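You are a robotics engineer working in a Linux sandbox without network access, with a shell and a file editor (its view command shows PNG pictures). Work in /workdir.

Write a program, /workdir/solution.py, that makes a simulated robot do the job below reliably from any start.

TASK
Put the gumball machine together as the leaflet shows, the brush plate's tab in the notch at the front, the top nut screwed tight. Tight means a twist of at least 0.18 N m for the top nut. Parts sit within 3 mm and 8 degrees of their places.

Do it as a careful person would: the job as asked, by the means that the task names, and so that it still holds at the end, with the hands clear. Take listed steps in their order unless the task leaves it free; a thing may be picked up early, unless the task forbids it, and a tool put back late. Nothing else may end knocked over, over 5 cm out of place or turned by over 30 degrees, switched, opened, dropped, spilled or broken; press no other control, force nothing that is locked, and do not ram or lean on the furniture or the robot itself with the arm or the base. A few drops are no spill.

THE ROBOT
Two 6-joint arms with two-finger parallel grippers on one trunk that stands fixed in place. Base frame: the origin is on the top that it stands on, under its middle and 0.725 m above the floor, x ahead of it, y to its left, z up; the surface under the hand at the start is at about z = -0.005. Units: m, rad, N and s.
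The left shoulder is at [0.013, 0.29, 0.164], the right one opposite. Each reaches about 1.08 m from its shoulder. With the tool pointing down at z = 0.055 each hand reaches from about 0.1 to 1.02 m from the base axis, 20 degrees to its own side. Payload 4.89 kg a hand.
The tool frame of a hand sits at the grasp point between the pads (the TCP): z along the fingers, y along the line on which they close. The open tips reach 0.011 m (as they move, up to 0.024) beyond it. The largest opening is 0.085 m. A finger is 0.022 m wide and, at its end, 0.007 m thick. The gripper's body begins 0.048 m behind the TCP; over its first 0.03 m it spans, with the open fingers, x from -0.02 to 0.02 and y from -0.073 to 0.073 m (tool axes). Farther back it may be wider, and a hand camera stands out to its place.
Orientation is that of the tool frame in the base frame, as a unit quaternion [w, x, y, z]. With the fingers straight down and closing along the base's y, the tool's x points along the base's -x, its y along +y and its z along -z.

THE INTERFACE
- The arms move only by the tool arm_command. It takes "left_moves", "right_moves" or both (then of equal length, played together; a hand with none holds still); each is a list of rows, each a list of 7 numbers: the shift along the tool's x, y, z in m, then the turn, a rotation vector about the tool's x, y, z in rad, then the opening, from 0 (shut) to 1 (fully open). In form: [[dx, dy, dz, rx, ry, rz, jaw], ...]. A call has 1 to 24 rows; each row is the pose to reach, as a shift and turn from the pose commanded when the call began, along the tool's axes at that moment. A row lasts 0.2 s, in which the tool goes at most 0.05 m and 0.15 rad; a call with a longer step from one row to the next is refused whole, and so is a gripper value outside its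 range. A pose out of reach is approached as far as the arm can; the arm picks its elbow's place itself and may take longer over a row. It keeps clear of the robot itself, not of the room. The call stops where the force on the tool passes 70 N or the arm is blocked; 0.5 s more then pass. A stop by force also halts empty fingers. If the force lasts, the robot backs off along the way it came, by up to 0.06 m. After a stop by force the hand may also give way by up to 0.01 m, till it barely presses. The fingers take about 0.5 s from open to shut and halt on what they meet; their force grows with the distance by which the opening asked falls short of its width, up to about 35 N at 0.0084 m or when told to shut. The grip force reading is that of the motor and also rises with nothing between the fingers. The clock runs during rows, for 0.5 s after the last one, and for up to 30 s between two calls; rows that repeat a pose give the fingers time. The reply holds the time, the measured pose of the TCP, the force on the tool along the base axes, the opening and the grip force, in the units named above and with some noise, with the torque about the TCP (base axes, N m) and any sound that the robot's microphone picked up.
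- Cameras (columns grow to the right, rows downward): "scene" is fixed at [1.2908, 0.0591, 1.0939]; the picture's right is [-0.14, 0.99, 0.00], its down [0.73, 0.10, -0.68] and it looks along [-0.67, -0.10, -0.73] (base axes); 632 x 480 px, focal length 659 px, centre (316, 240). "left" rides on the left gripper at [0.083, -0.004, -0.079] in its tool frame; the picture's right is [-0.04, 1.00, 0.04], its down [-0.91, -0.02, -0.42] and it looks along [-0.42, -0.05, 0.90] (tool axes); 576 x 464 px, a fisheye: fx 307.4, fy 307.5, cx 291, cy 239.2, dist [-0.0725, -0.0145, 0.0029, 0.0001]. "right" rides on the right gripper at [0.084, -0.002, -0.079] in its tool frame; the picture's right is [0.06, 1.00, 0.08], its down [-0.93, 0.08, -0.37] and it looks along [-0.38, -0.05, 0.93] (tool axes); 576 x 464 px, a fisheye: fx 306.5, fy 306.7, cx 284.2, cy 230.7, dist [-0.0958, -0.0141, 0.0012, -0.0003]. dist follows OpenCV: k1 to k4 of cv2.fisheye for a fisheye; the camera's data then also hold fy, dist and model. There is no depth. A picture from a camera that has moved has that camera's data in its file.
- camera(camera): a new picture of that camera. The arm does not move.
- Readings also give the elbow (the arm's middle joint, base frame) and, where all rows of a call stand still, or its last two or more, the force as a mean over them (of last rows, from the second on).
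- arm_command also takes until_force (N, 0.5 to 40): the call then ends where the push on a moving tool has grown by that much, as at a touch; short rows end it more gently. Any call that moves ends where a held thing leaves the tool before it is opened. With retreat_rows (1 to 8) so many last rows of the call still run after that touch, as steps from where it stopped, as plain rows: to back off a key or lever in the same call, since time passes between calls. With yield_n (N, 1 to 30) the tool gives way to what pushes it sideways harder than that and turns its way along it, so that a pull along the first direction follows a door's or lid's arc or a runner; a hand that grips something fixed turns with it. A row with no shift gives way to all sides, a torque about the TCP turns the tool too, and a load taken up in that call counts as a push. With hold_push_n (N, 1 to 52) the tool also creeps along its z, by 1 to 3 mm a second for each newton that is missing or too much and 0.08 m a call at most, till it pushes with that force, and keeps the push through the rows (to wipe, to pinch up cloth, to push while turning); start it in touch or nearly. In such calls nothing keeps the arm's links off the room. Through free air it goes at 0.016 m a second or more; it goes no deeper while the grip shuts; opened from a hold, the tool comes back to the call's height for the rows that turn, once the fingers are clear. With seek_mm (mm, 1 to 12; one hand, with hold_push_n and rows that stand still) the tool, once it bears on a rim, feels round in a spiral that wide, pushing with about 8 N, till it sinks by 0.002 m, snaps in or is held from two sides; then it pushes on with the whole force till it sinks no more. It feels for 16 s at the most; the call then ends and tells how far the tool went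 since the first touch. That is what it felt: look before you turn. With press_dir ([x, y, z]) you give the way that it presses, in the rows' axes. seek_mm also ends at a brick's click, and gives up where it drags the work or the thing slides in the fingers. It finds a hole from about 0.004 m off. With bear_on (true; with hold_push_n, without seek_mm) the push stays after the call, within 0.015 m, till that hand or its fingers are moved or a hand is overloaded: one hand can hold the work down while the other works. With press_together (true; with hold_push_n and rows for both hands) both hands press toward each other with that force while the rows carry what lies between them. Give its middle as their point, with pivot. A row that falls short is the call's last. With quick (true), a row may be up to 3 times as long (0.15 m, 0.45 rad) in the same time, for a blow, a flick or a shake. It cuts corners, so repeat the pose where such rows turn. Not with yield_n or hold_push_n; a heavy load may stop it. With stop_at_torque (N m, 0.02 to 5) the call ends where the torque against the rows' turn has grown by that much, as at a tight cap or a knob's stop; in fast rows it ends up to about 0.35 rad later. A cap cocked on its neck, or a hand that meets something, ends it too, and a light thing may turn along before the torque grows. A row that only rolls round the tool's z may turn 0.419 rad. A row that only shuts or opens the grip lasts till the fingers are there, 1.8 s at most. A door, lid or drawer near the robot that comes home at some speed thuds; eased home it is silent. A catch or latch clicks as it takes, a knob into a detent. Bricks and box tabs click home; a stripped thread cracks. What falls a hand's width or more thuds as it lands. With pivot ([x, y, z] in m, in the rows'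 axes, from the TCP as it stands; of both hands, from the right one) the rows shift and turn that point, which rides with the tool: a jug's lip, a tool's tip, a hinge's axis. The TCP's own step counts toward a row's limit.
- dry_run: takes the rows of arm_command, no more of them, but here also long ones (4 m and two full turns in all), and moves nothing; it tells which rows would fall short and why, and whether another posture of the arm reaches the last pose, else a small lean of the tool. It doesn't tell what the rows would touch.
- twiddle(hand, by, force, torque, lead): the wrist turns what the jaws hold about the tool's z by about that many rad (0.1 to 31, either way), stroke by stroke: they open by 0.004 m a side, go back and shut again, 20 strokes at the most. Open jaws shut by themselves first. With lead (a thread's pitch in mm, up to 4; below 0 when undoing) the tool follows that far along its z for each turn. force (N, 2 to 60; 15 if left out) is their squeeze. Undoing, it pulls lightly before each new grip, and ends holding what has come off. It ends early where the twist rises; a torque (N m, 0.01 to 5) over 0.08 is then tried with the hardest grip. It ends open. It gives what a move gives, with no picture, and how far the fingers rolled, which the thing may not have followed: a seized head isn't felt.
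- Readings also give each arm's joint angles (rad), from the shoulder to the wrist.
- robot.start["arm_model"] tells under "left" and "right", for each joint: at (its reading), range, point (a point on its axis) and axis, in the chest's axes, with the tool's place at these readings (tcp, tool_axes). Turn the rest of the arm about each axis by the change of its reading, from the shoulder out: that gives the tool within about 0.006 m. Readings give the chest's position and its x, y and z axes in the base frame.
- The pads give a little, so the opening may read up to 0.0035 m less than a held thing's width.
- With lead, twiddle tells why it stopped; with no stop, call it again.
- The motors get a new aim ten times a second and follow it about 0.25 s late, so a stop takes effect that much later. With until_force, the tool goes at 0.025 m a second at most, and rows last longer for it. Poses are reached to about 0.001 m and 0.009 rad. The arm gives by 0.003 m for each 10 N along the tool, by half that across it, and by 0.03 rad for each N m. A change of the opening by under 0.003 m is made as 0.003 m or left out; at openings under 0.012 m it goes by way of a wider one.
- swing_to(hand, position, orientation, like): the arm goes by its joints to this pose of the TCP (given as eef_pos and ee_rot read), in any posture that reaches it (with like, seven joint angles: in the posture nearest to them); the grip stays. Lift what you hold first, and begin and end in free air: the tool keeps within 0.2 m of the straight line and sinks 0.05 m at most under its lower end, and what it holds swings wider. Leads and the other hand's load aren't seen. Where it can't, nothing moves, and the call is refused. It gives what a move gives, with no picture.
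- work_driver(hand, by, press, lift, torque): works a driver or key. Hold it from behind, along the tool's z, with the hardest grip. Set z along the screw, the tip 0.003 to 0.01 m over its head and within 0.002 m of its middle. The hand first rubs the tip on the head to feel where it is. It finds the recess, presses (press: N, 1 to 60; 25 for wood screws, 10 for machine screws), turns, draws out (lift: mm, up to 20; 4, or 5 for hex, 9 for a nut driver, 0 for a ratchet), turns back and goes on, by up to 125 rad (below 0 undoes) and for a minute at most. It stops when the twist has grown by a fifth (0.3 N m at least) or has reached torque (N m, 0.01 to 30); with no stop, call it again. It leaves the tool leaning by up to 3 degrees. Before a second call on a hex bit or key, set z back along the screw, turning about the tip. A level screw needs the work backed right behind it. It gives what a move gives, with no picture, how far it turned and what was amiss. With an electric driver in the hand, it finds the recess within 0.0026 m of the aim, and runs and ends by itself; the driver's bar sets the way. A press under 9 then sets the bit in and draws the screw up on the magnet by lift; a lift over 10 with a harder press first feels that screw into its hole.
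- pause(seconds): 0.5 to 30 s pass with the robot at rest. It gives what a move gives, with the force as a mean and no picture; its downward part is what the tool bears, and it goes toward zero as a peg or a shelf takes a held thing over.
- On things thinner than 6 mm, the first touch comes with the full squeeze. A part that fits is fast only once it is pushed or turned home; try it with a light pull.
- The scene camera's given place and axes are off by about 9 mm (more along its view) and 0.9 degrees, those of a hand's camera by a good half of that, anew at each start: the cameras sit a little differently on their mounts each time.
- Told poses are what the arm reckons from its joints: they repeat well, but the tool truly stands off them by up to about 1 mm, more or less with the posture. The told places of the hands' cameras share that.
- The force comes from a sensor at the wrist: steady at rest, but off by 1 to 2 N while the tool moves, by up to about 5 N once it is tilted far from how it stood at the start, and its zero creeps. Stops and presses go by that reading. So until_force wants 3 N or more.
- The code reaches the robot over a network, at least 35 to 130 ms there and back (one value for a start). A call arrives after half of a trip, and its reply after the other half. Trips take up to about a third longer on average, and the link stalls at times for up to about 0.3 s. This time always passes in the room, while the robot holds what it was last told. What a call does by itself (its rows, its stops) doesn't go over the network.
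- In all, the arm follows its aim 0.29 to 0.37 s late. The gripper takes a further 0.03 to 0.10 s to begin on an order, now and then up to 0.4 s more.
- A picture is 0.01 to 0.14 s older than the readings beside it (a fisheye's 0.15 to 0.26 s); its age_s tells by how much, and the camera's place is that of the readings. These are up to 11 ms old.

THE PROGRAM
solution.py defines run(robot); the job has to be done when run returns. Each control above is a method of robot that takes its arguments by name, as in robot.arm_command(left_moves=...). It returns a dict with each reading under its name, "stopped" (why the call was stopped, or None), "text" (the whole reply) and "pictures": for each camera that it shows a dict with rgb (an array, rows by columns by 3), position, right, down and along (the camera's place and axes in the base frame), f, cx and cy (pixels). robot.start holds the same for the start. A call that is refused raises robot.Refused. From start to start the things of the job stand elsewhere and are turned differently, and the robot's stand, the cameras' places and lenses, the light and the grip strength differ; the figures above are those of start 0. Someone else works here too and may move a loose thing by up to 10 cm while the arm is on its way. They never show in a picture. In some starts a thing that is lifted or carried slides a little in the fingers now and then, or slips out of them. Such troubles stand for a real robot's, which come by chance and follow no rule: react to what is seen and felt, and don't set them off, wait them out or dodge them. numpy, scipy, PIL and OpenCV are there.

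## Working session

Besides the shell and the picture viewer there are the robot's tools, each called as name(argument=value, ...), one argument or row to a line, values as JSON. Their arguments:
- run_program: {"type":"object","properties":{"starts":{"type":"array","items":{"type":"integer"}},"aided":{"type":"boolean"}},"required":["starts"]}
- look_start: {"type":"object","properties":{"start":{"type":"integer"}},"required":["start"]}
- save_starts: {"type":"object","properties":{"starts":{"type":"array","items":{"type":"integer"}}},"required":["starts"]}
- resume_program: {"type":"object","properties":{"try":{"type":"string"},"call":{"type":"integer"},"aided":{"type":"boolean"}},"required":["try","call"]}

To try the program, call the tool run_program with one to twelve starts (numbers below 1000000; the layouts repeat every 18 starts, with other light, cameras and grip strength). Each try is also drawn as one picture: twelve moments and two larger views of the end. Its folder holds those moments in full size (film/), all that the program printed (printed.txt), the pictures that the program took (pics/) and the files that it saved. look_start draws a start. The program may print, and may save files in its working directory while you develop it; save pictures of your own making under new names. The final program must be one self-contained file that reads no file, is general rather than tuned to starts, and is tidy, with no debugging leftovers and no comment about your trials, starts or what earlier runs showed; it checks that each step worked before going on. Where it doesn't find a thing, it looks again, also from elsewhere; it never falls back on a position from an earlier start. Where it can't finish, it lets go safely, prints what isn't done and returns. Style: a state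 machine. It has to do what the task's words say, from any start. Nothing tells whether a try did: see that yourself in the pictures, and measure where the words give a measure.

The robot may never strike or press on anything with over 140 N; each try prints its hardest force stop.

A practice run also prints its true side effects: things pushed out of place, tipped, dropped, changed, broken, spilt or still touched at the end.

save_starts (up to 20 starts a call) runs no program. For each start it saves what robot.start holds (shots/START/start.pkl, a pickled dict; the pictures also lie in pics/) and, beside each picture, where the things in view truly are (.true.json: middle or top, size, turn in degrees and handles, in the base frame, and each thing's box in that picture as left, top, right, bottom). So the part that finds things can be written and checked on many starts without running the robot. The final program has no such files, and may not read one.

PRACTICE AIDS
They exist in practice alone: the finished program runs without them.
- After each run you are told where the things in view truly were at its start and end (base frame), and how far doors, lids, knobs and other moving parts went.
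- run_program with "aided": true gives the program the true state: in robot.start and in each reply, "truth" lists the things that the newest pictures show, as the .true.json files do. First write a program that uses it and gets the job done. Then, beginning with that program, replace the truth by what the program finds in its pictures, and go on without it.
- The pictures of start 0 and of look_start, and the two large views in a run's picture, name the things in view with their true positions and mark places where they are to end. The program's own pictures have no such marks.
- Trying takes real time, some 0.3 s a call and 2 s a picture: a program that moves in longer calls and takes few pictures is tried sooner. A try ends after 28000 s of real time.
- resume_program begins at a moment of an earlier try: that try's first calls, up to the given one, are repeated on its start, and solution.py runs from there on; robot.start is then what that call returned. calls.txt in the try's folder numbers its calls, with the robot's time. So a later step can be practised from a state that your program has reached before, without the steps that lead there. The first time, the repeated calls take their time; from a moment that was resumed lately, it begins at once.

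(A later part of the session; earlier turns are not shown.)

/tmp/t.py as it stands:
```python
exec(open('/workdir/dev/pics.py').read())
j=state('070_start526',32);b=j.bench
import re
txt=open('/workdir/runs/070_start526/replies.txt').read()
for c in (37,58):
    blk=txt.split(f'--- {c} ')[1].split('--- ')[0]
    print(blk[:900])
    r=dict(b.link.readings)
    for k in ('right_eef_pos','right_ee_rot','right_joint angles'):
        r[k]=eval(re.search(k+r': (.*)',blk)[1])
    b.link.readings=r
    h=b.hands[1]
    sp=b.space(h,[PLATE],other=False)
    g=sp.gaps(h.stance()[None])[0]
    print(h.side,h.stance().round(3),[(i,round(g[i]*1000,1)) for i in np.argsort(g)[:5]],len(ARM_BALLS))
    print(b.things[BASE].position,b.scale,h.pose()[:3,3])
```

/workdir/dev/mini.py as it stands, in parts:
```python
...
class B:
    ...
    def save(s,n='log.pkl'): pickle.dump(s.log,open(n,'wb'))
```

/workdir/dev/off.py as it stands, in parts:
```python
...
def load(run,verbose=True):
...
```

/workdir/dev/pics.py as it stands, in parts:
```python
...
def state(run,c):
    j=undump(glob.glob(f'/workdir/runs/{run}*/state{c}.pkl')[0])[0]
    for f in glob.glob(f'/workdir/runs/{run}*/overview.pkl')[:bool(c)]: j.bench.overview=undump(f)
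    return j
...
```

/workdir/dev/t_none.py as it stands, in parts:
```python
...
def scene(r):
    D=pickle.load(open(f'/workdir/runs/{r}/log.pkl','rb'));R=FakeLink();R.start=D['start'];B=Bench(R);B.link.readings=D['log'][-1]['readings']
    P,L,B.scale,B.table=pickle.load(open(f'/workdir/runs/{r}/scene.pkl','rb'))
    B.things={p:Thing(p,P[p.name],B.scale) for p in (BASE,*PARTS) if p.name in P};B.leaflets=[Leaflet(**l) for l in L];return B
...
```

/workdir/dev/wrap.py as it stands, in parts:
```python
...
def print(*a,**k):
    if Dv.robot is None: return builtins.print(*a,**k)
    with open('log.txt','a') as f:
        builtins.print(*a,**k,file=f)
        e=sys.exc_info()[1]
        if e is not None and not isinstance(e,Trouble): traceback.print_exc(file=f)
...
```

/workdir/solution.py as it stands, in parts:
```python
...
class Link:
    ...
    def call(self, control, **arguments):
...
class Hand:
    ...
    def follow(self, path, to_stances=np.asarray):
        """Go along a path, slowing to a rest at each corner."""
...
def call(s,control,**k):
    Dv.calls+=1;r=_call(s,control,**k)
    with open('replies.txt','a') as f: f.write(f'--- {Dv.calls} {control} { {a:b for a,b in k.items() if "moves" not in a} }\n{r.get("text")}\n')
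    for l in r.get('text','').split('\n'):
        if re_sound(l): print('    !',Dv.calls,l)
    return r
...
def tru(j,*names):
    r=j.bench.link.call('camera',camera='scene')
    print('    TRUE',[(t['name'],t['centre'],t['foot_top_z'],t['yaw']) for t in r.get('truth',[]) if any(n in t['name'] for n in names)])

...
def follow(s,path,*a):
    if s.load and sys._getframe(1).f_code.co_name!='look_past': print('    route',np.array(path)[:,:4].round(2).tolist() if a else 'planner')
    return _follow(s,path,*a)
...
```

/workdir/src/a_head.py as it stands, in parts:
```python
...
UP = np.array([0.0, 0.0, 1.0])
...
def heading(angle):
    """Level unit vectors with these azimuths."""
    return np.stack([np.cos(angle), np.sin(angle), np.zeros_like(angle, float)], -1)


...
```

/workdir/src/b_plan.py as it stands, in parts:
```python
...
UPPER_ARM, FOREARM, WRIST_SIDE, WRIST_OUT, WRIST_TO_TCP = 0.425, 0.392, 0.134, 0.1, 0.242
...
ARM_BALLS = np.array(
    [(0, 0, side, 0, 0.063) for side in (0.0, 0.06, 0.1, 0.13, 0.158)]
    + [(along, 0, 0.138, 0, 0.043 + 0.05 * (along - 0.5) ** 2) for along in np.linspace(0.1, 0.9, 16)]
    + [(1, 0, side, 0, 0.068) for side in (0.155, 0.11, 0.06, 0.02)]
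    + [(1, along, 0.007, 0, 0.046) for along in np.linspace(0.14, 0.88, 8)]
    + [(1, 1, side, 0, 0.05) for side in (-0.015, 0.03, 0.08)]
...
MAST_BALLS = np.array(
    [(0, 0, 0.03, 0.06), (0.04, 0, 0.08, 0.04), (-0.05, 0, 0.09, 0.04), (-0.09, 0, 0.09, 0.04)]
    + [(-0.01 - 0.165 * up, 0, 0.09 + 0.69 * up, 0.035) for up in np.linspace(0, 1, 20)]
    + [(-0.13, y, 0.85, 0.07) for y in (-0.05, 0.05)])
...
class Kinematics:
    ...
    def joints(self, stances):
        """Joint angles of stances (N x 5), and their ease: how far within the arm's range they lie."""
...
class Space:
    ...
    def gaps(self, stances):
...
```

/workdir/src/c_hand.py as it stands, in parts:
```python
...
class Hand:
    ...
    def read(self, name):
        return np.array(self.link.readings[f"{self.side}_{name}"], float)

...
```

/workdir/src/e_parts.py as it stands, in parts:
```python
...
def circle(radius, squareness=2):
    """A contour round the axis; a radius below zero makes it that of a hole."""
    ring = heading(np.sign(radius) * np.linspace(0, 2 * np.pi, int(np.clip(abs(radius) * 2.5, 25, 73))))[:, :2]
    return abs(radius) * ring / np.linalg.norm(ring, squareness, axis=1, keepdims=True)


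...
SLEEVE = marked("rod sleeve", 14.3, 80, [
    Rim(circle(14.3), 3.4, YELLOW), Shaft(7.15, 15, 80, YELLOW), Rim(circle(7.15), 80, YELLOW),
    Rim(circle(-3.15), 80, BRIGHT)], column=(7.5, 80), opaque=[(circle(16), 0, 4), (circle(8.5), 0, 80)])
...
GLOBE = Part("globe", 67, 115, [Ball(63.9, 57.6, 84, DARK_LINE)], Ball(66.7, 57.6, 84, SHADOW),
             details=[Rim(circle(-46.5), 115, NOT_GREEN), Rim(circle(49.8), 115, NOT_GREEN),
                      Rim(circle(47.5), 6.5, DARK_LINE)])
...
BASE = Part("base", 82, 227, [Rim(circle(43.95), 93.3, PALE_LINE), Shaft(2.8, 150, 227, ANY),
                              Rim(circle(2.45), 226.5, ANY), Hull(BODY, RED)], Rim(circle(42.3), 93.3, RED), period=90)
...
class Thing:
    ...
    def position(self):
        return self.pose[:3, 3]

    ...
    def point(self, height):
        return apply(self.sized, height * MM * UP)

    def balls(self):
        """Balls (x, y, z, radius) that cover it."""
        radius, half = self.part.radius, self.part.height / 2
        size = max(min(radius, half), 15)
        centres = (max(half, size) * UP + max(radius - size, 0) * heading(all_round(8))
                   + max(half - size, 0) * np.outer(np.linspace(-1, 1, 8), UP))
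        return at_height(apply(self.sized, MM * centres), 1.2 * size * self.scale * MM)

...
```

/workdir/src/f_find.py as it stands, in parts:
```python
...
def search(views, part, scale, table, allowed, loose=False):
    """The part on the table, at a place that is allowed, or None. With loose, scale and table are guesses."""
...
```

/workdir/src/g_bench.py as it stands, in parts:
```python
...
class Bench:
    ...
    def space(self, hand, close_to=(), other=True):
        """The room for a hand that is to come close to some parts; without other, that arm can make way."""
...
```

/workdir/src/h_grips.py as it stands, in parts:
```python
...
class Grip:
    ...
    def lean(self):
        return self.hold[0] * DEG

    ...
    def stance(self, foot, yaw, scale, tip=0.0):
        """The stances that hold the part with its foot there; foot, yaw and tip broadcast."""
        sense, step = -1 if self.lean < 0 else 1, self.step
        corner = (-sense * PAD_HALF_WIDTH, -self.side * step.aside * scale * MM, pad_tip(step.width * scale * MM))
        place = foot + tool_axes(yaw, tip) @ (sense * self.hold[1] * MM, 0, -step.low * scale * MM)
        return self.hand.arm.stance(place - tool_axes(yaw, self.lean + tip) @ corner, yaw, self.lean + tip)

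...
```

```bash
cd /workdir && cat >> /tmp/t.py <<'E'
    st=h.stance()[None];J=h.arm.joints(st)[0][0];ahead=heading(st[0,0]);ip=lambda a:np.sin(a)*ahead+np.cos(a)*UP
    fa=J[1]+J[2];w1=h.arm.shoulder+UPPER_ARM*ip(J[1])+FOREARM*ip(fa);side=heading(st[0,0]+np.pi/2)
    for nm,p in (('rod tip',b.things[BASE].point(227)),('rod 150',b.things[BASE].point(150)),('sleeve',b.things[SLEEVE].point(70)),('globe',b.things[GLOBE].point(110))):
        d=p-w1;print(nm,'along forearm %.3f normal %.3f side %.3f'%(d@ip(fa),d@ip(fa+np.pi/2),d@side),' out %.3f'%(d@ip(fa-J[3]+np.pi/2)),d.round(3))
    print(J.round(3),h.joints(),[l for l in b.leaflets])
E
python /tmp/t.py | grep -v '^left\|^right_\|^chest'; grep -n "leant" runs/*/replies.txt | head -20; grep -n "base" runs/070_start526/printed.txt; ls runs/070_start526/pics | head -3
```

```text
arm_command {}
time: 109.2
right joints allow a turn about the tool's z of: [1.92, -4.014]
the right forearm leant on something, up to 53 N
hardest press of base, trunk or arm so far: 40
right [ 0.406  0.732  0.247 -1.239 -0.825] [(np.int64(33), np.float64(11.7)), (np.int64(32), np.float64(18.1)), (np.int64(31), np.float64(25.7)), (np.int64(52), np.float64(43.7)), (np.int64(36), np.float64(47.2))] 39
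[ 0.6257 -0.2474 -0.0057] 1.053658521599493 [ 0.7991 -0.1396  0.0828]
rod tip along forearm -0.052 normal 0.013 side -0.065  out -0.040 [-0.02  -0.079  0.02 ]
rod 150 along forearm -0.004 normal 0.079 side -0.065  out -0.067 [-0.02  -0.079 -0.061]
sleeve along forearm -0.056 normal 0.220 side -0.024  out -0.213 [-0.151 -0.091 -0.146]
globe along forearm 0.052 normal 0.090 side 0.237  out -0.045 [-0.103  0.213 -0.104]
[0.406 0.852 1.346 2.537 2.338 1.101] [0.405 0.852 1.351 2.552 2.335 1.101] [Leaflet(x=np.float64(0.22580283336213616), y=np.float64(0.4997283637778067), facing=np.float64(0.3963737798991322), width=np.float64(0.40683022721911277), table=np.float64(-0.00569326850029988)), Leaflet(x=np.float64(0.2694602631071994), y=np.float64(-0.49108774897342355), facing=np.float64(6.1037273095836415), width=np.float64(0.4160528929165347), table=np.float64(-0.00569326850029988)), Leaflet(x=np.float64(0.995597644492427), y=np.float64(-0.7528597800166282), facing=np.float64(3.054661463318322), width=np.float64(0.36770063738650927), table=np.float64(-0.00569326850029988))]
arm_command {}
time: 161.2
right joints allow a turn about the tool's z of: [1.92, -4.014]
the right forearm leant on something, up to 90 N
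hardest press of base, trunk or arm so far: 40 N
stops so 
right [ 0.404  0.73   0.25  -1.234 -0.818] [(np.int64(33), np.float64(9.8)), (np.int64(32), np.float64(16.9)), (np.int64(31), np.float64(26.1)), (np.int64(52), np.float64(43.6)), (np.int64(34), np.float64(46.7))] 39
[ 0.6257 -0.2474 -0.0057] 1.053658521599493 [ 0.7982 -0.1402  0.0842]
rod tip along forearm -0.049 normal 0.014 side -0.063  out -0.040 [-0.019 -0.077  0.017]
rod 150 along forearm -0.002 normal 0.080 side -0.063  out -0.067 [-0.019 -0.077 -0.064]
sleeve along forearm -0.054 normal 0.222 side -0.023  out -0.213 [-0.15  -0.089 -0.148]
globe along forearm 0.054 normal 0.092 side 0.238  out -0.045 [-0.103  0.215 -0.106]
[0.404 0.846 1.35  2.535 2.331 1.097] [0.403 0.845 1.353 2.541 2.33  1.1  ] [Leaflet(x=np.float64(0.22580283336213616), y=np.float64(0.4997283637778067), facing=np.float64(0.3963737798991322), width=np.float64(0.40683022721911277), table=np.float64(-0.00569326850029988)), Leaflet(x=np.float64(0.2694602631071994), y=np.float64(-0.49108774897342355), facing=np.float64(6.1037273095836415), width=np.float64(0.4160528929165347), table=np.float64(-0.00569326850029988)), Leaflet(x=np.float64(0.995597644492427), y=np.float64(-0.7528597800166282), facing=np.float64(3.054661463318322), width=np.float64(0.36770063738650927), table=np.float64(-0.00569326850029988))]
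runs/035_start8/replies.txt:7147:the left upper arm leant on something, up to 32 N
runs/035_start8/replies.txt:7173:the left upper arm leant on something, up to 27 N
runs/041_start80/replies.txt:4783:the left upper arm leant on something, up to 26 N
runs/041_start80/replies.txt:4809:the left upper arm leant on something, up to 22 N
runs/043_start133/replies.txt:5877:the right forearm leant on something, up to 4 N
runs/043_start133/replies.txt:5970:the right forearm leant on something, up to 9 N
runs/043_start133/replies.txt:5995:the right forearm leant on something, up to 6 N
runs/043_start133/replies.txt:6018:the right forearm leant on something, up to 24 N
runs/043_start135/replies.txt:663:the right forearm leant on something, up to 55 N
runs/043_start135/replies.txt:688:the right forearm leant on something, up to 60 N
runs/043_start135/replies.txt:711:the right forearm leant on something, up to 60 N
runs/044_start152/replies.txt:4850:the left upper arm leant on something, up to 31 N
runs/044_start152/replies.txt:4876:the left upper arm leant on something, up to 19 N
runs/044_start152/replies.txt:5327:the left upper arm leant on something, up to 26 N
runs/044_start152/replies.txt:5353:the left upper arm leant on something, up to 24 N
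runs/044_start156/replies.txt:4322:the left forearm leant on something, up to 7 N
runs/057_start229/replies.txt:214:the left upper arm leant on something, up to 10 N
runs/063_start302/replies.txt:6247:the right upper arm leant on something, up to 18 N
runs/063_start302/replies.txt:6273:the right upper arm leant on something, up to 13 N
runs/064_start406/replies.txt:5695:the right upper arm leant on something, up to 13 N
000_left.json
000_left.png
000_right.json
```

```bash
cd /workdir && grep -c "leant" runs/0[4-7]*/replies.txt | grep -v ':0'; cat > dev/leant.py <<'E'
exec(open('/workdir/dev/pics.py').read())
import re
def events(run):
    txt=open(f'/workdir/runs/{run}/replies.txt').read()
    for blk in txt.split('--- ')[1:]:
        if 'leant' in blk: yield int(blk.split()[0]),blk
def setup(run,c,blk):
    cs=sorted(int(f.split('state')[-1][:-4]) for f in glob.glob(f'/workdir/runs/{run}/state*.pkl'))
    for k in [k for k in cs if k<c][::-1]:
        try: j=state(run,k);break
        except Exception as e: pass
    b=j.bench;r=dict(b.link.readings)
    for s in ('left','right'):
        for k in ('_eef_pos','_ee_rot','_joint angles','_width'): r[s+k]=eval(re.search(s+k+r': (.*)',blk)[1])
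    b.link.readings=r
    return j
if sys.argv[0].endswith('leant.py'):
  for run in sys.argv[1:]:
    for c,blk in events(run):
        line=re.search(r'.*leant.*',blk)[0]
        j=setup(run,c,blk);b=j.bench;h=b.hands['right' in line]
        sp=b.space(h);g=sp.gaps(h.stance()[None])[0][:len(ARM_BALLS)]
        print(run,c,j.state.name,len(b.built),line,h.joints().round(2),[(int(i),round(float(g[i])*1000)) for i in np.argsort(g)[:4]])
E
python dev/leant.py 057_start229 063_start302 064_start406 070_start526; ls runs | grep -c 066; sed -n 1,200p dev/wrap.py | cut -c1-220 | head -70
```

```text
runs/041_start80/replies.txt:2
runs/043_start133/replies.txt:4
runs/043_start135/replies.txt:3
runs/044_start152/replies.txt:4
runs/044_start156/replies.txt:1
runs/057_start229/replies.txt:1
runs/063_start302/replies.txt:2
runs/064_start406/replies.txt:3
runs/070_start526/replies.txt:6
057_start229 119 SEEK 3 the left upper arm leant on something, up to 10 N [ 0.4   0.19  1.63  1.64  1.97 -1.14] [(7, 137), (8, 138), (9, 139), (10, 139)]
063_start302 382 AIM 5 the right upper arm leant on something, up to 18 N [-0.92 -0.71  2.13  0.58  1.27  0.25] [(22, 54), (21, 55), (23, 67), (7, 77)]
063_start302 384 AIM 5 the right upper arm leant on something, up to 13 N [-0.37 -0.17  1.89  1.09  0.91  0.71] [(7, 114), (8, 125), (9, 137), (0, 138)]
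064_start406 347 SEEK 4 the right upper arm leant on something, up to 13 N [ 0.23  0.42  1.1   1.51  1.57 -2.91] [(11, 91), (10, 94), (12, 96), (9, 99)]
064_start406 390 RECOVER 4 the right upper arm leant on something, up to 18 N [ 0.13  0.29  1.27  1.57  1.57 -1.7 ] [(10, 98), (11, 100), (9, 100), (8, 102)]
064_start406 396 RECOVER 4 the right upper arm leant on something, up to 4 N [-0.23 -0.18  2.14  2.72  1.78 -2.93] [(7, 95), (8, 104), (9, 112), (10, 120)]
070_start526 37 CHOOSE 1 the right forearm leant on something, up to 53 N [0.4  0.85 1.35 2.55 2.34 1.1 ] [(33, 12), (32, 18), (31, 26), (36, 47)]
070_start526 38 CHOOSE 1 the right forearm leant on something, up to 14 N [0.4  0.85 1.35 2.55 2.34 1.1 ] [(33, 12), (32, 18), (31, 26), (36, 47)]
070_start526 39 CHOOSE 1 the right forearm leant on something, up to 12 N [0.4  0.85 1.35 2.55 2.34 1.1 ] [(33, 11), (32, 18), (31, 26), (36, 48)]
070_start526 40 CHOOSE 1 the right forearm leant on something, up to 10 N [0.4  0.81 1.34 2.5  2.33 1.1 ] [(33, 11), (32, 24), (31, 40), (34, 48)]
070_start526 58 CHOOSE 1 the right forearm leant on something, up to 90 N [0.4  0.84 1.35 2.54 2.33 1.1 ] [(33, 10), (32, 17), (31, 26), (34, 47)]
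070_start526 59 CHOOSE 1 the right forearm leant on something, up to 6 N [0.4  0.84 1.35 2.54 2.33 1.1 ] [(33, 10), (32, 17), (31, 26), (34, 47)]
12


# ---- development wrapper ----
import pickle,time,os,sys,glob,traceback
np.set_printoptions(precision=4,suppress=True,linewidth=200)
class Dv: calls=0;robot=None;pics=0;job=None;stop=None;resume=None;scene=()
def _ids(): return {**{'P'+k:v for k,v in globals().items() if isinstance(v,Part)},**{'S%d'%i:s for i,s in enumerate(STEPS)},**{'T'+s.name:s for s in State},**{'C'+k:v for k,v in globals().items() if isinstance(v,type) a
def dump(o,f):
    I={id(v):k for k,v in _ids().items() if v is not None}
    class P(pickle.Pickler):
        def persistent_id(s,x): return I.get(id(x))
    with open(f,'wb') as h: P(h).dump(o)
def undump(f):
    I=_ids()
    class U(pickle.Unpickler):
        def persistent_load(s,k): return I[k]
    return U(open(f,'rb')).load()
Lens.__getstate__=lambda s:{**{k:v for k,v in vars(s).items() if k!='all_rays'},'_shape':s.all_rays.shape}
def _set(s,d): h,w,_=d.pop('_shape');vars(s).update(d);s.all_rays=s.rays(np.stack(np.meshgrid(np.arange(w),np.arange(h)),-1))
Lens.__setstate__=_set
View.__getstate__=lambda s:{k:v for k,v in vars(s).items() if k in('rgb','lens','told','balls','solids')}
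def _setv(s,d): vars(s).update(d);s.smooth=cv2.GaussianBlur(s.rgb.astype(np.float32),(0,0),0.8);s.clear=s.unblocked()
View.__setstate__=_setv
def note(tag,*a):
    if a and isinstance(a[0],Thing):
        t,w=a[:2];R=a[2][:3,:3] if len(a)>2 else np.eye(3)
        print('   ',tag,t.part.name,'pic',Dv.pics-1,'agree %.2f seen %.2f'%(t.agreement,t.seen),'shift',((t.position-w.position)@R*1e3).round(2),'turn',(rotation_vector(t.pose[:3,:3]@w.pose[:3,:3].T)@R/DEG).round(2),'at'
    else: print('   ',tag,*a)
_call=Link.call
def call(s,control,**k):
    Dv.calls+=1;r=_call(s,control,**k)
    with open('replies.txt','a') as f: f.write(f'--- {Dv.calls} {control} { {a:b for a,b in k.items() if "moves" not in a} }\n{r.get("text")}\n')
    for l in r.get('text','').split('\n'):
        if re_sound(l): print('    !',Dv.calls,l)
    return r
def re_sound(l): return any(w in l for w in('sound','heard','click','thud','crack','left the','slip'))
Link.call=call
_look=Bench.look
def look(s,hand,close=False):
    v=_look(s,hand,close);j=Dv.job
    dump(dict(view=v,side=hand.side,tool=hand.pose(),state=j.state.name,things=s.things,built=s.built,held=hand.load,grip=j.grip and {k:v for k,v in vars(j.grip).items() if k!='hand'},scale=s.scale,table=s.table,call=Dv.
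    return v
Bench.look=look
_act=Job.act
def act(s):
    n=len(s.bench.built)
    rd=s.bench.link.readings;s.bench.link.readings={k:v for k,v in rd.items() if k!='pictures'}
    ov,s.bench.overview=s.bench.overview,[]
    if ov and not os.path.exists('overview.pkl'): dump(ov,'overview.pkl')
    dump((s,Dv.calls,Dv.pics),'state%d.pkl'%Dv.calls) if not os.path.exists('state%d.pkl'%Dv.calls) else None
    s.bench.overview=ov
    print('[call %d t %.0f real %.0f] %d %s'%(Dv.calls,rd['time'],time.time()-Dv.t0,n,s.state.name),flush=True)
    if Dv.stop and (n,s.state.name)==Dv.stop and Dv.acted: return State.DONE
    Dv.acted=True
    r=_act(s)
    if s.state is State.CHOOSE and s.grip: print('    grip',s.grip.hand.side,s.grip.hold,s.grip.side,'yaws %.0f %.0f room %.0f'%(s.grip.pick_yaw/DEG,s.grip.place_yaw/DEG,s.grip.room*1e3),'' if s.spot is None else s.spot[
    return r
Job.act=act
def run(robot):
    Dv.robot=robot;Dv.t0=time.time();Dv.acted=False
    if Dv.resume:
        Dv.job,Dv.calls,Dv.pics=undump(glob.glob('/workdir/runs/%s*/state%d.pkl'%Dv.resume)[0]);Dv.job.bench.link.readings=robot.start;Dv.job.bench.overview=undump(glob.glob('/workdir/runs/%s*/overview.pkl'%Dv.resume[0])
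    else: Dv.job=Job(robot)
    try: (probe if 'probe' in globals() else Job.run)(Dv.job)
    except Exception: traceback.print_exc(file=sys.stdout)
def tru(j,*names):
    r=j.bench.link.call('camera',camera='scene')
    print('    TRUE',[(t['name'],t['centre'],t['foot_top_z'],t['yaw']) for t in r.get('truth',[]) if any(n in t['name'] for n in names)])

NM={'lid':'gumball machine lid','base':'gumball machine base'}
```

```bash
cd /workdir && awk '/^--- 38[0-4] /{p=1} /^--- 385 /{p=0} p' runs/063_start302/replies.txt | grep -E '^---|joint angles|leant|hardest|stop|time' | cut -c1-200; grep -n -B8 -A6 'call 38[0-9] ' runs/063_start302/log.txt | cut -c1-200 | head -50; awk '/^--- 34[5-7] |^--- 3(89|90|95|96) /{p=1} /^--- (348|391|397) /{p=0} p' runs/064_start406/replies.txt | grep -E '^---|right_joint angles|leant|hardest|stop' | cut -c1-200
```

```text
--- 380 arm_command {}
time: 803.7
left_joint angles: [1.302, -0.658, 0.0, 1.81, 1.159, 1.571, 2.855]
right_joint angles: [-0.387, -0.482, 0.0, 2.082, 0.97, 0.916, 0.698]
--- 381 camera {'camera': 'right'}
--- 382 arm_command {}
time: 807.5
left_joint angles: [1.3, -0.658, 0.0, 1.81, 1.159, 1.571, 2.855]
right_joint angles: [-0.92, -0.712, 0.0, 2.128, 0.579, 1.269, 0.253]
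the right upper arm leant on something, up to 18 N
--- 383 camera {'camera': 'right'}
--- 384 arm_command {}
time: 811.1
left_joint angles: [1.3, -0.658, 0.0, 1.81, 1.159, 1.571, 2.855]
right_joint angles: [-0.37, -0.173, 0.0, 1.89, 1.091, 0.911, 0.712]
the right upper arm leant on something, up to 13 N
198-[call 365 t 775 real 814] 5 APPROACH
199-    fit lid pic 103 agree 0.97 seen 0.98 shift [-0.1  0.3  0. ] yaw 0.0 true-est [1. 0. 0.] tall -0
200-    fit lid pic 104 agree 1.00 seen 0.86 shift [-0.1  0.1  0. ] yaw 0.0 true-est [ 1. -0.  0.] tall -0
201-[call 370 t 786 real 823] 5 GRASP
202-    fit lid pic 105 agree 1.00 seen 0.66 shift [ 0.4 -0.6  0. ] yaw 0.0 true-est [1. 1. 0.] tall -0
203-    hold pic 106 agree 0.63 free 0.80 slide [-0.2  0.  -0.3] turn [ 0. -0. -0.] true-est [1. 0. 0.] tall +1
204-[call 378 t 796 real 832] 5 CARRY
205-    route [[0.56, -0.25, 0.03, -1.18], [0.5, -0.24, 0.03, -1.31], [0.5, -0.24, 0.27, -1.31], [0.32, -0.21, 0.27, -1.31]]
206:[call 380 t 804 real 841] 5 AIM
207-    hold pic 107 agree 0.65 free 0.77 slide [0.  0.1 0. ] turn [-0.  0. -0.] true-est [-0.  1. -0.] tall -0
208-    fit base pic 109 agree 0.65 seen 0.96 shift [ 0.1  1.3 -0.5] yaw 1.3 true-est [ 1. -0.  1.] tall +0 yaw -1
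209-    hold pic 110 agree 0.65 free 0.79 slide [-0. -1. -0.] turn [-0.  0. -0.] true-est [ 1.  1. -0.] tall +4
210:[call 387 t 813 real 856] 5 LOWER
211-    hold pic 111 agree 0.63 free 0.73 slide [-0.3 -0.2 -0.4] turn [-0.  0. -0.] true-est [ 1.  1. -0.] tall +4
212-    feel False h 186.7 df [ 1.2 -0.1  2. ]
213-    feel True h 186.2 df [-1.  -0.3 -0.9]
214-[call 392 t 823 real 876] 5 RELEASE
215-[call 395 t 826 real 881] 5 INSPECT
216-    fit base pic 114 agree 0.78 seen 0.77 shift [-0.1  0.1  0.1] yaw -1.3 true-est [ 1. -0.  0.] tall +0 yaw 1
--- 345 arm_command {}
right_joint angles: [1.166, -0.651, 0.0, 1.801, 1.148, 1.569, -2.723]
--- 346 arm_command {}
right_joint angles: [0.637, -0.061, 0.0, 1.571, 1.504, 1.573, -2.831]
--- 347 arm_command {}
right_joint angles: [0.23, 0.419, 0.0, 1.096, 1.513, 1.567, -2.911]
the right upper arm leant on something, up to 13 N
--- 389 arm_command {}
right_joint angles: [0.279, -0.086, 0.0, 1.712, 1.532, 1.539, 0.283]
--- 390 arm_command {}
right_joint angles: [0.133, 0.293, 0.0, 1.267, 1.567, 1.574, -1.702]
the right upper arm leant on something, up to 18 N
--- 395 camera {'camera': 'right'}
--- 396 arm_command {}
right_joint angles: [-0.229, -0.175, 0.0, 2.143, 2.724, 1.778, -2.93]
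the right upper arm leant on something, up to 4 N
```

```bash
cd /workdir && rm -f /tmp/v.png && ls runs/063_start302/film runs/064_start406/film && python -c "
from PIL import Image
import glob
a=[Image.open(sorted(glob.glob('runs/%s/film/*'%r))[i]) for r,i in (('063_start302',0),('063_start302',8),('064_start406',0),('064_start406',7))]
w,h=a[0].size
m=Image.new('RGB',(2*w,2*h))
for i,x in enumerate(a): m.paste(x,((i%2)*w,(i//2)*h))
m.save('/tmp/v.png');print(m.size)"; cat > /tmp/t.py <<'E'
exec(open('/workdir/dev/leant.py').read())
for run,cs in (('063_start302',(380,382,384)),('064_start406',(346,347)),('064_start406',(389,390))):
    txt=open(f'/workdir/runs/{run}/replies.txt').read();S=[]
    for c in cs:
        j=setup(run,c+(c==380),txt.split(f'--- {c} ')[1].split('--- ')[0]);b=j.bench;h=b.hands[1];S.append(h.stance())
    sp=b.space(h)
    for a,z in itertools.pairwise(S):
        g=sp.gaps(np.linspace(a,z,8))[:,:21];print(run,a.round(2),z.round(2),(g.min(1)*1000).round(),g.argmin(1))
    print([(round(l.x,2),round(l.y,2),round(l.facing,2)) for l in b.leaflets],sp.swings,{p.name:t.position.round(2) for p,t in b.things.items()})
E
python /tmp/t.py
```

```text
runs/063_start302/film:
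00_0s.png
01_43s.png
02_87s.png
03_137s.png
04_197s.png
05_249s.png
06_350s.png
07_440s.png
08_613s.png
09_847s.png
10_960s.png
11_1097s.png

runs/064_start406/film:
00_0s.png
01_46s.png
02_110s.png
03_168s.png
04_240s.png
05_348s.png
06_441s.png
07_610s.png
08_855s.png
09_1131s.png
10_1261s.png
11_1413s.png
(1280, 800)
063_start302 [-0.39  0.28  0.47 -0.92  0.88] [-0.92  0.18  0.47 -0.4   0.88] [130. 122. 114. 106.  98.  90.  83.  77.] [7 7 7 7 7 7 7 7]
063_start302 [-0.92  0.18  0.47 -0.4   0.88] [-0.37  0.39  0.47 -0.93  0.88] [ 77.  83.  89.  95. 100. 105. 110. 114.] [7 7 7 7 7 7 7 7]
[(np.float64(0.27), np.float64(-0.65), np.float64(0.72)), (np.float64(-0.4), np.float64(0.13), np.float64(0.66))] [np.float64(-1.471112905255053), np.float64(2.5605976668518484)] {'base': array([ 0.32, -0.21, -0.01]), 'top nut': array([ 0.15, -0.12, -0.01])}
064_start406 [ 0.64  0.46  0.61  2.83 -0.  ] [ 0.23  0.66  0.57  2.91 -0.  ] [159. 160. 159. 159. 148. 130. 110.  91.] [ 7  7  7  7  7 11 11 11]
[(np.float64(0.27), np.float64(-0.42), np.float64(-0.06)), (np.float64(0.33), np.float64(0.61), np.float64(6.2))] [np.float64(-0.5535191090074044), np.float64(3.5829112182191563)] {'lid': array([ 0.58, -0.35, -0.  ]), 'base': array([ 0.62, -0.16, -0.  ]), 'top nut': array([ 0.47,  0.05, -0.  ])}
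064_start406 [ 0.28  0.46  0.56 -0.29  0.1 ] [0.13 0.62 0.58 1.7  0.  ] [156. 149. 141. 134. 127. 119. 109.  98.] [ 7  7  7  7  7  7 10 10]
[(np.float64(0.27), np.float64(-0.42), np.float64(-0.06)), (np.float64(0.33), np.float64(0.61), np.float64(6.2))] [np.float64(-0.6002999406776918), np.float64(3.588490264108699)] {'lid': array([ 0.58, -0.35, -0.  ]), 'base': array([ 0.62, -0.16, -0.  ]), 'top nut': array([ 0.47,  0.05, -0.  ])}
```

View /tmp/v.png

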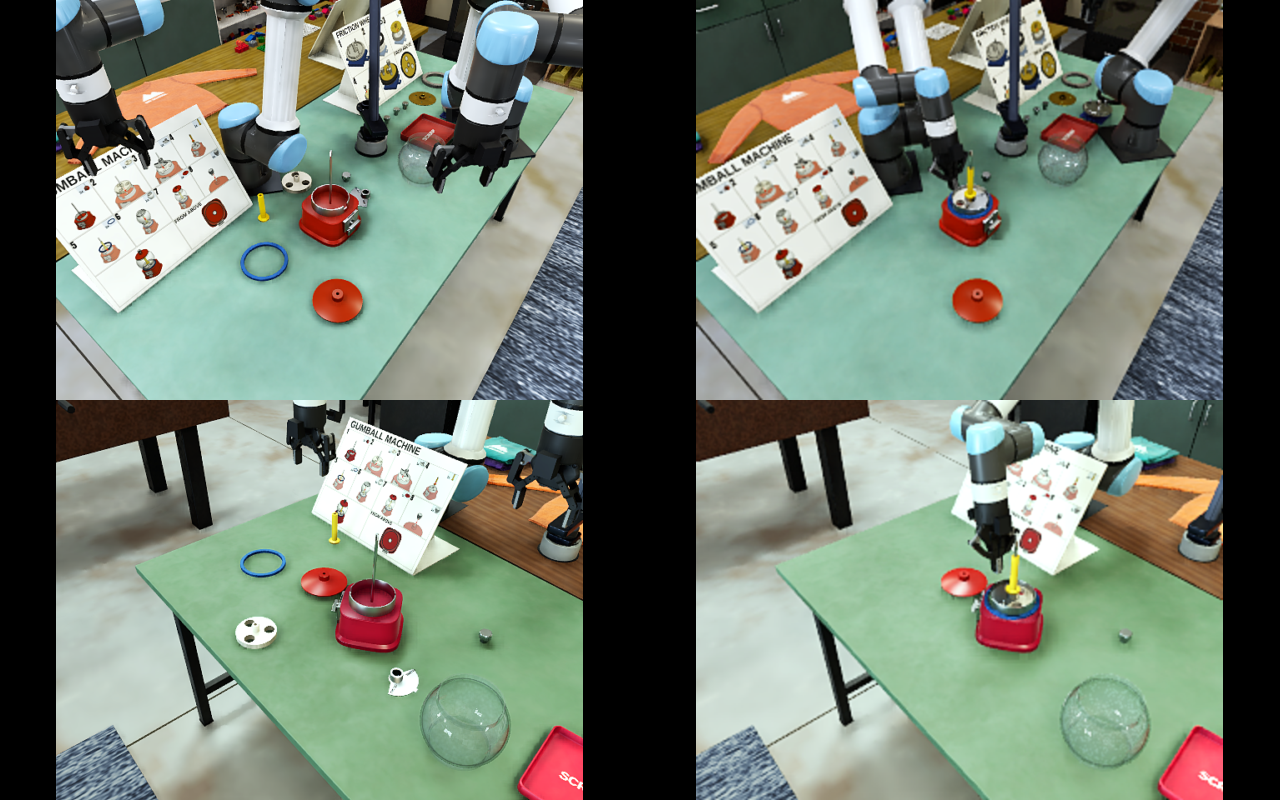

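```bash
cd /workdir && cat dev/build.sh && cat > dev/p_lean.py <<'E'
def probe(j):
    b=j.bench;h=b.hands[1];a=h.stance();z=np.array([-0.92,0.18,a[2],-0.4,a[4]])
    for s in np.linspace(a,z,14)[1:]:
        h.follow([h.stance(),s]);t=b.link.readings['text']
        print(h.joints().round(3),[l for l in t.split('\n') if 'leant' in l])
        if 'leant' in t:
            tru(j,'base','globe','leaf')
            cv2.imwrite('lean.png',b.link.call('camera',camera='scene')['pictures']['scene']['rgb'][...,::-1]);break
E
dev/build.sh "Dv.resume=('063_start302',380)" "dev/p_lean.py"; tail -3 solution.py
```

```text
#!/bin/bash
# usage: build.sh "python statements" [extra file]
cd /workdir; cat src/*.py dev/wrap.py $2 > solution.py; echo "$1" >> solution.py; python -c "import ast;ast.parse(open('solution.py').read())"
            tru(j,'base','globe','leaf')
            cv2.imwrite('lean.png',b.link.call('camera',camera='scene')['pictures']['scene']['rgb'][...,::-1]);break
Dv.resume=('063_start302',380)
```

resume_program(
  try="063_start302",
  call=380,
  aided=true,
)

```text
start 302: the program ran to its end; ended at 827 s after 15 calls; force stops 0; side effects: gum lid is still touched; picture: runs/071_start302/film.png
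truly, at the start (base frame, m): candy wheel middle [0.132, -0.277, 0.008], turned 150.0 degrees; brush plate middle [0.231, -0.104, 0.002], turned 4.0 degrees; rod sleeve middle [0.258, -0.392, 0.037], turned 134.0 degrees; gasket middle [0.413, -0.405, -0.003], turned 110.0 degrees; globe middle [0.175, 0.106, 0.056], turned 54.0 degrees; gumball machine lid middle [0.565, -0.251, 0.01], turned -44.0 degrees; top nut middle [0.149, -0.125, 0.006], turned 37.0 degrees; leaflet middle [0.272, -0.649, 0.132], turned 132.0 degrees; gumball machine base middle [0.321, -0.209, 0.118], turned 130.0 degrees
truly, at the end (base frame, m): candy wheel middle [0.316, -0.213, 0.085], turned 12.0 degrees; brush plate middle [0.328, -0.202, 0.092], turned 129.0 degrees; rod sleeve middle [0.316, -0.214, 0.145], turned -99.0 degrees; gasket middle [0.316, -0.214, 0.074], turned 141.0 degrees; globe middle [0.316, -0.213, 0.142], turned 2.0 degrees; gumball machine lid middle [0.23, -0.295, 0.289], turned -53.0 degrees; top nut middle [0.149, -0.125, 0.006], turned 37.0 degrees; gumball machine base middle [0.322, -0.209, 0.118], turned 130.0 degrees; leaflet middle [0.272, -0.649, 0.132], turned 132.0 degrees; scrap tray middle [-0.025, 0.219, 0.006], turned 130.0 degrees; thumb nut middle [-0.135, 0.098, 0.006], turned 79.0 degrees; thumb nut middle [-0.182, 0.152, 0.006], turned 60.0 degrees
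```

```bash
cd /workdir && cat runs/071_start302/log.txt runs/071_start302/printed.txt | cut -c1-300; ls runs/071_start302; rm -f /tmp/v.png; python -c "
from PIL import Image
im=Image.open('runs/071_start302/lean.png');im.resize((1264,960),Image.LANCZOS).save('/tmp/v.png')"
```

```text
    route planner
[-0.429 -0.503  2.087  0.937  0.939  0.654] []
    route planner
[-0.473 -0.511  2.089  0.895  0.962  0.609] []
    route planner
[-0.513 -0.534  2.093  0.862  0.988  0.585] []
    route planner
[-0.552 -0.55   2.098  0.834  1.012  0.552] []
    route planner
[-0.595 -0.56   2.101  0.796  1.042  0.499] []
    route planner
[-0.632 -0.581  2.103  0.771  1.066  0.482] []
    route planner
[-0.674 -0.597  2.108  0.744  1.096  0.447] []
    route planner
[-0.716 -0.616  2.112  0.714  1.126  0.412] []
    route planner
[-0.768 -0.639  2.119  0.684  1.147  0.37 ] []
    route planner
[-0.792 -0.648  2.119  0.667  1.18   0.354] []
    route planner
[-0.836 -0.665  2.122  0.641  1.211  0.321] []
    route planner
[-0.885 -0.684  2.129  0.611  1.236  0.288] []
    route planner
[-0.918 -0.703  2.126  0.592  1.26   0.265] ['the right upper arm leant on something, up to 13 N']
    TRUE [('globe', [0.316, -0.213, 0.142], [0.079, 0.205], 2.0), ('gumball machine base', [0.322, -0.209, 0.118], [-0.007, 0.243], 130.0), ('leaflet', [0.272, -0.649, 0.132], [-0.007, 0.272], 132.0)]
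calls.txt
film
film.png
lean.png
log.txt
pics
printed.txt
replies.txt
solution.py
```

View /tmp/v.png

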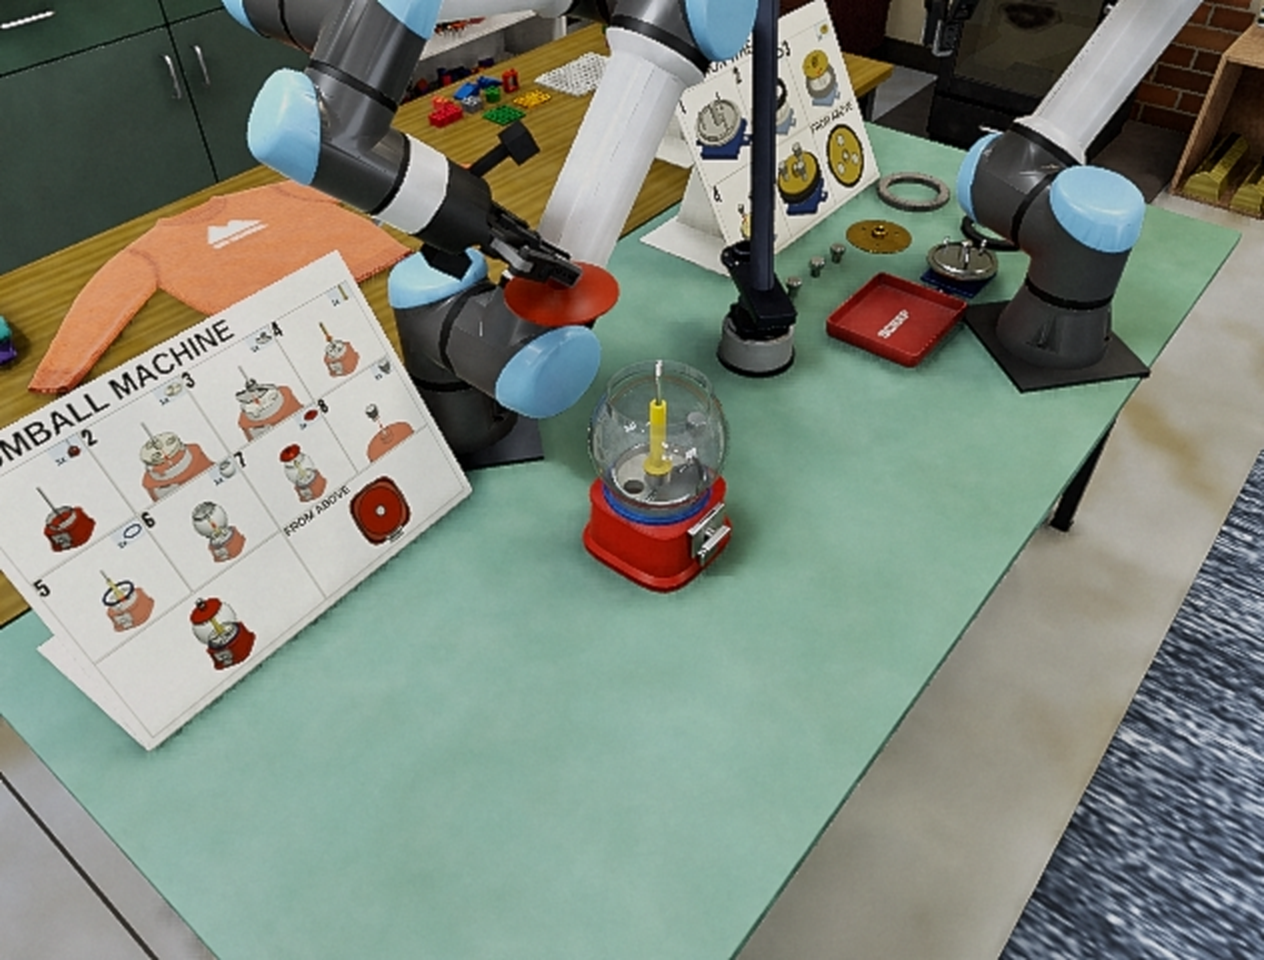

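```bash
cd /workdir && ls runs/071_start302/pics; rm -f /tmp/v.png; cat > /tmp/t.py <<'E'
exec(open('/workdir/dev/leant.py').read())
import json
f=sorted(glob.glob('runs/071_start302/pics/*scene.json'))[-1];d=json.load(open(f));print(d)
im=cv2.resize(cv2.imread(f.replace('.json','.png')),None,fx=2,fy=2)
txt=open('runs/071_start302/replies.txt').read();blk=[x for x in txt.split('--- ') if 'leant' in x][0];print(blk)
j=setup('063_start302',381,blk);b=j.bench;h=b.hands[1]
for B,c in((MAST_BALLS,(0,255,255)),(h.balls(),(255,0,255))):
    for x in B:
        p=x[:3]-d['position'];z=p@d['along']
        cv2.circle(im,(int(2*(d['cx']+d['f']*(p@d['right'])/z)),int(2*(d['cy']+d['f']*(p@d['down'])/z))),int(2*d['f']*x[3]/z),c,1)
cv2.imwrite('/tmp/v.png',im)
E
python /tmp/t.py
```

```text
442_scene.json
442_scene.png
443_scene.json
443_scene.png
{'position': [1.0666, -0.3954, 0.8283], 'right': [0.2034, 0.9791, 0.0], 'down': [0.6699, -0.1392, -0.7293], 'along': [-0.714, 0.1484, -0.6842], 'f': 489.3, 'cx': 316.0, 'cy': 240.0, 'age_s': 0.084}
393 arm_command {}
time: 826.3
left_eef_pos: [-0.016, 0.1917, 0.418]
left_ee_rot: [-0.001, -0.701, 0.713, -0.002]
left_force: [-0.3, -0.2, -0.4]
left_mean force: [-0.34, -0.18, -0.41]
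left_moment: [0.01, -0.03, 0.01]
left_width: 0.0276
left_grasp_force: 0.1
left_joint angles: [1.3, -0.658, 0.0, 1.81, 1.159, 1.571, 2.855]
left_elbow: [-0.016, 0.669, 0.5002]
right_eef_pos: [0.2316, -0.302, 0.317]
right_ee_rot: [-0.333, 0.556, 0.715, 0.262]
right_force: [10.1, -0.5, 6.0]
right_mean force: [10.92, -0.49, 6.56]
right_moment: [0.03, -0.03, 0.14]
right_width: 0.0248
right_grasp_force: 23.1
right_joint angles: [-0.918, -0.703, 0.0, 2.126, 0.592, 1.26, 0.265]
right_elbow: [-0.1009, -0.197, 0.4879]
right joints allow a turn about the tool's z of: [2.793, -3.316]
the right upper arm leant on something, up to 13 N
chest position: [-0.0, -0.0, 0.1642]
chest axes: [[1.0, 0.0, 0.0], [0.0, 1.0, 0.0], [0.0, 0.0, 1.0]]
```

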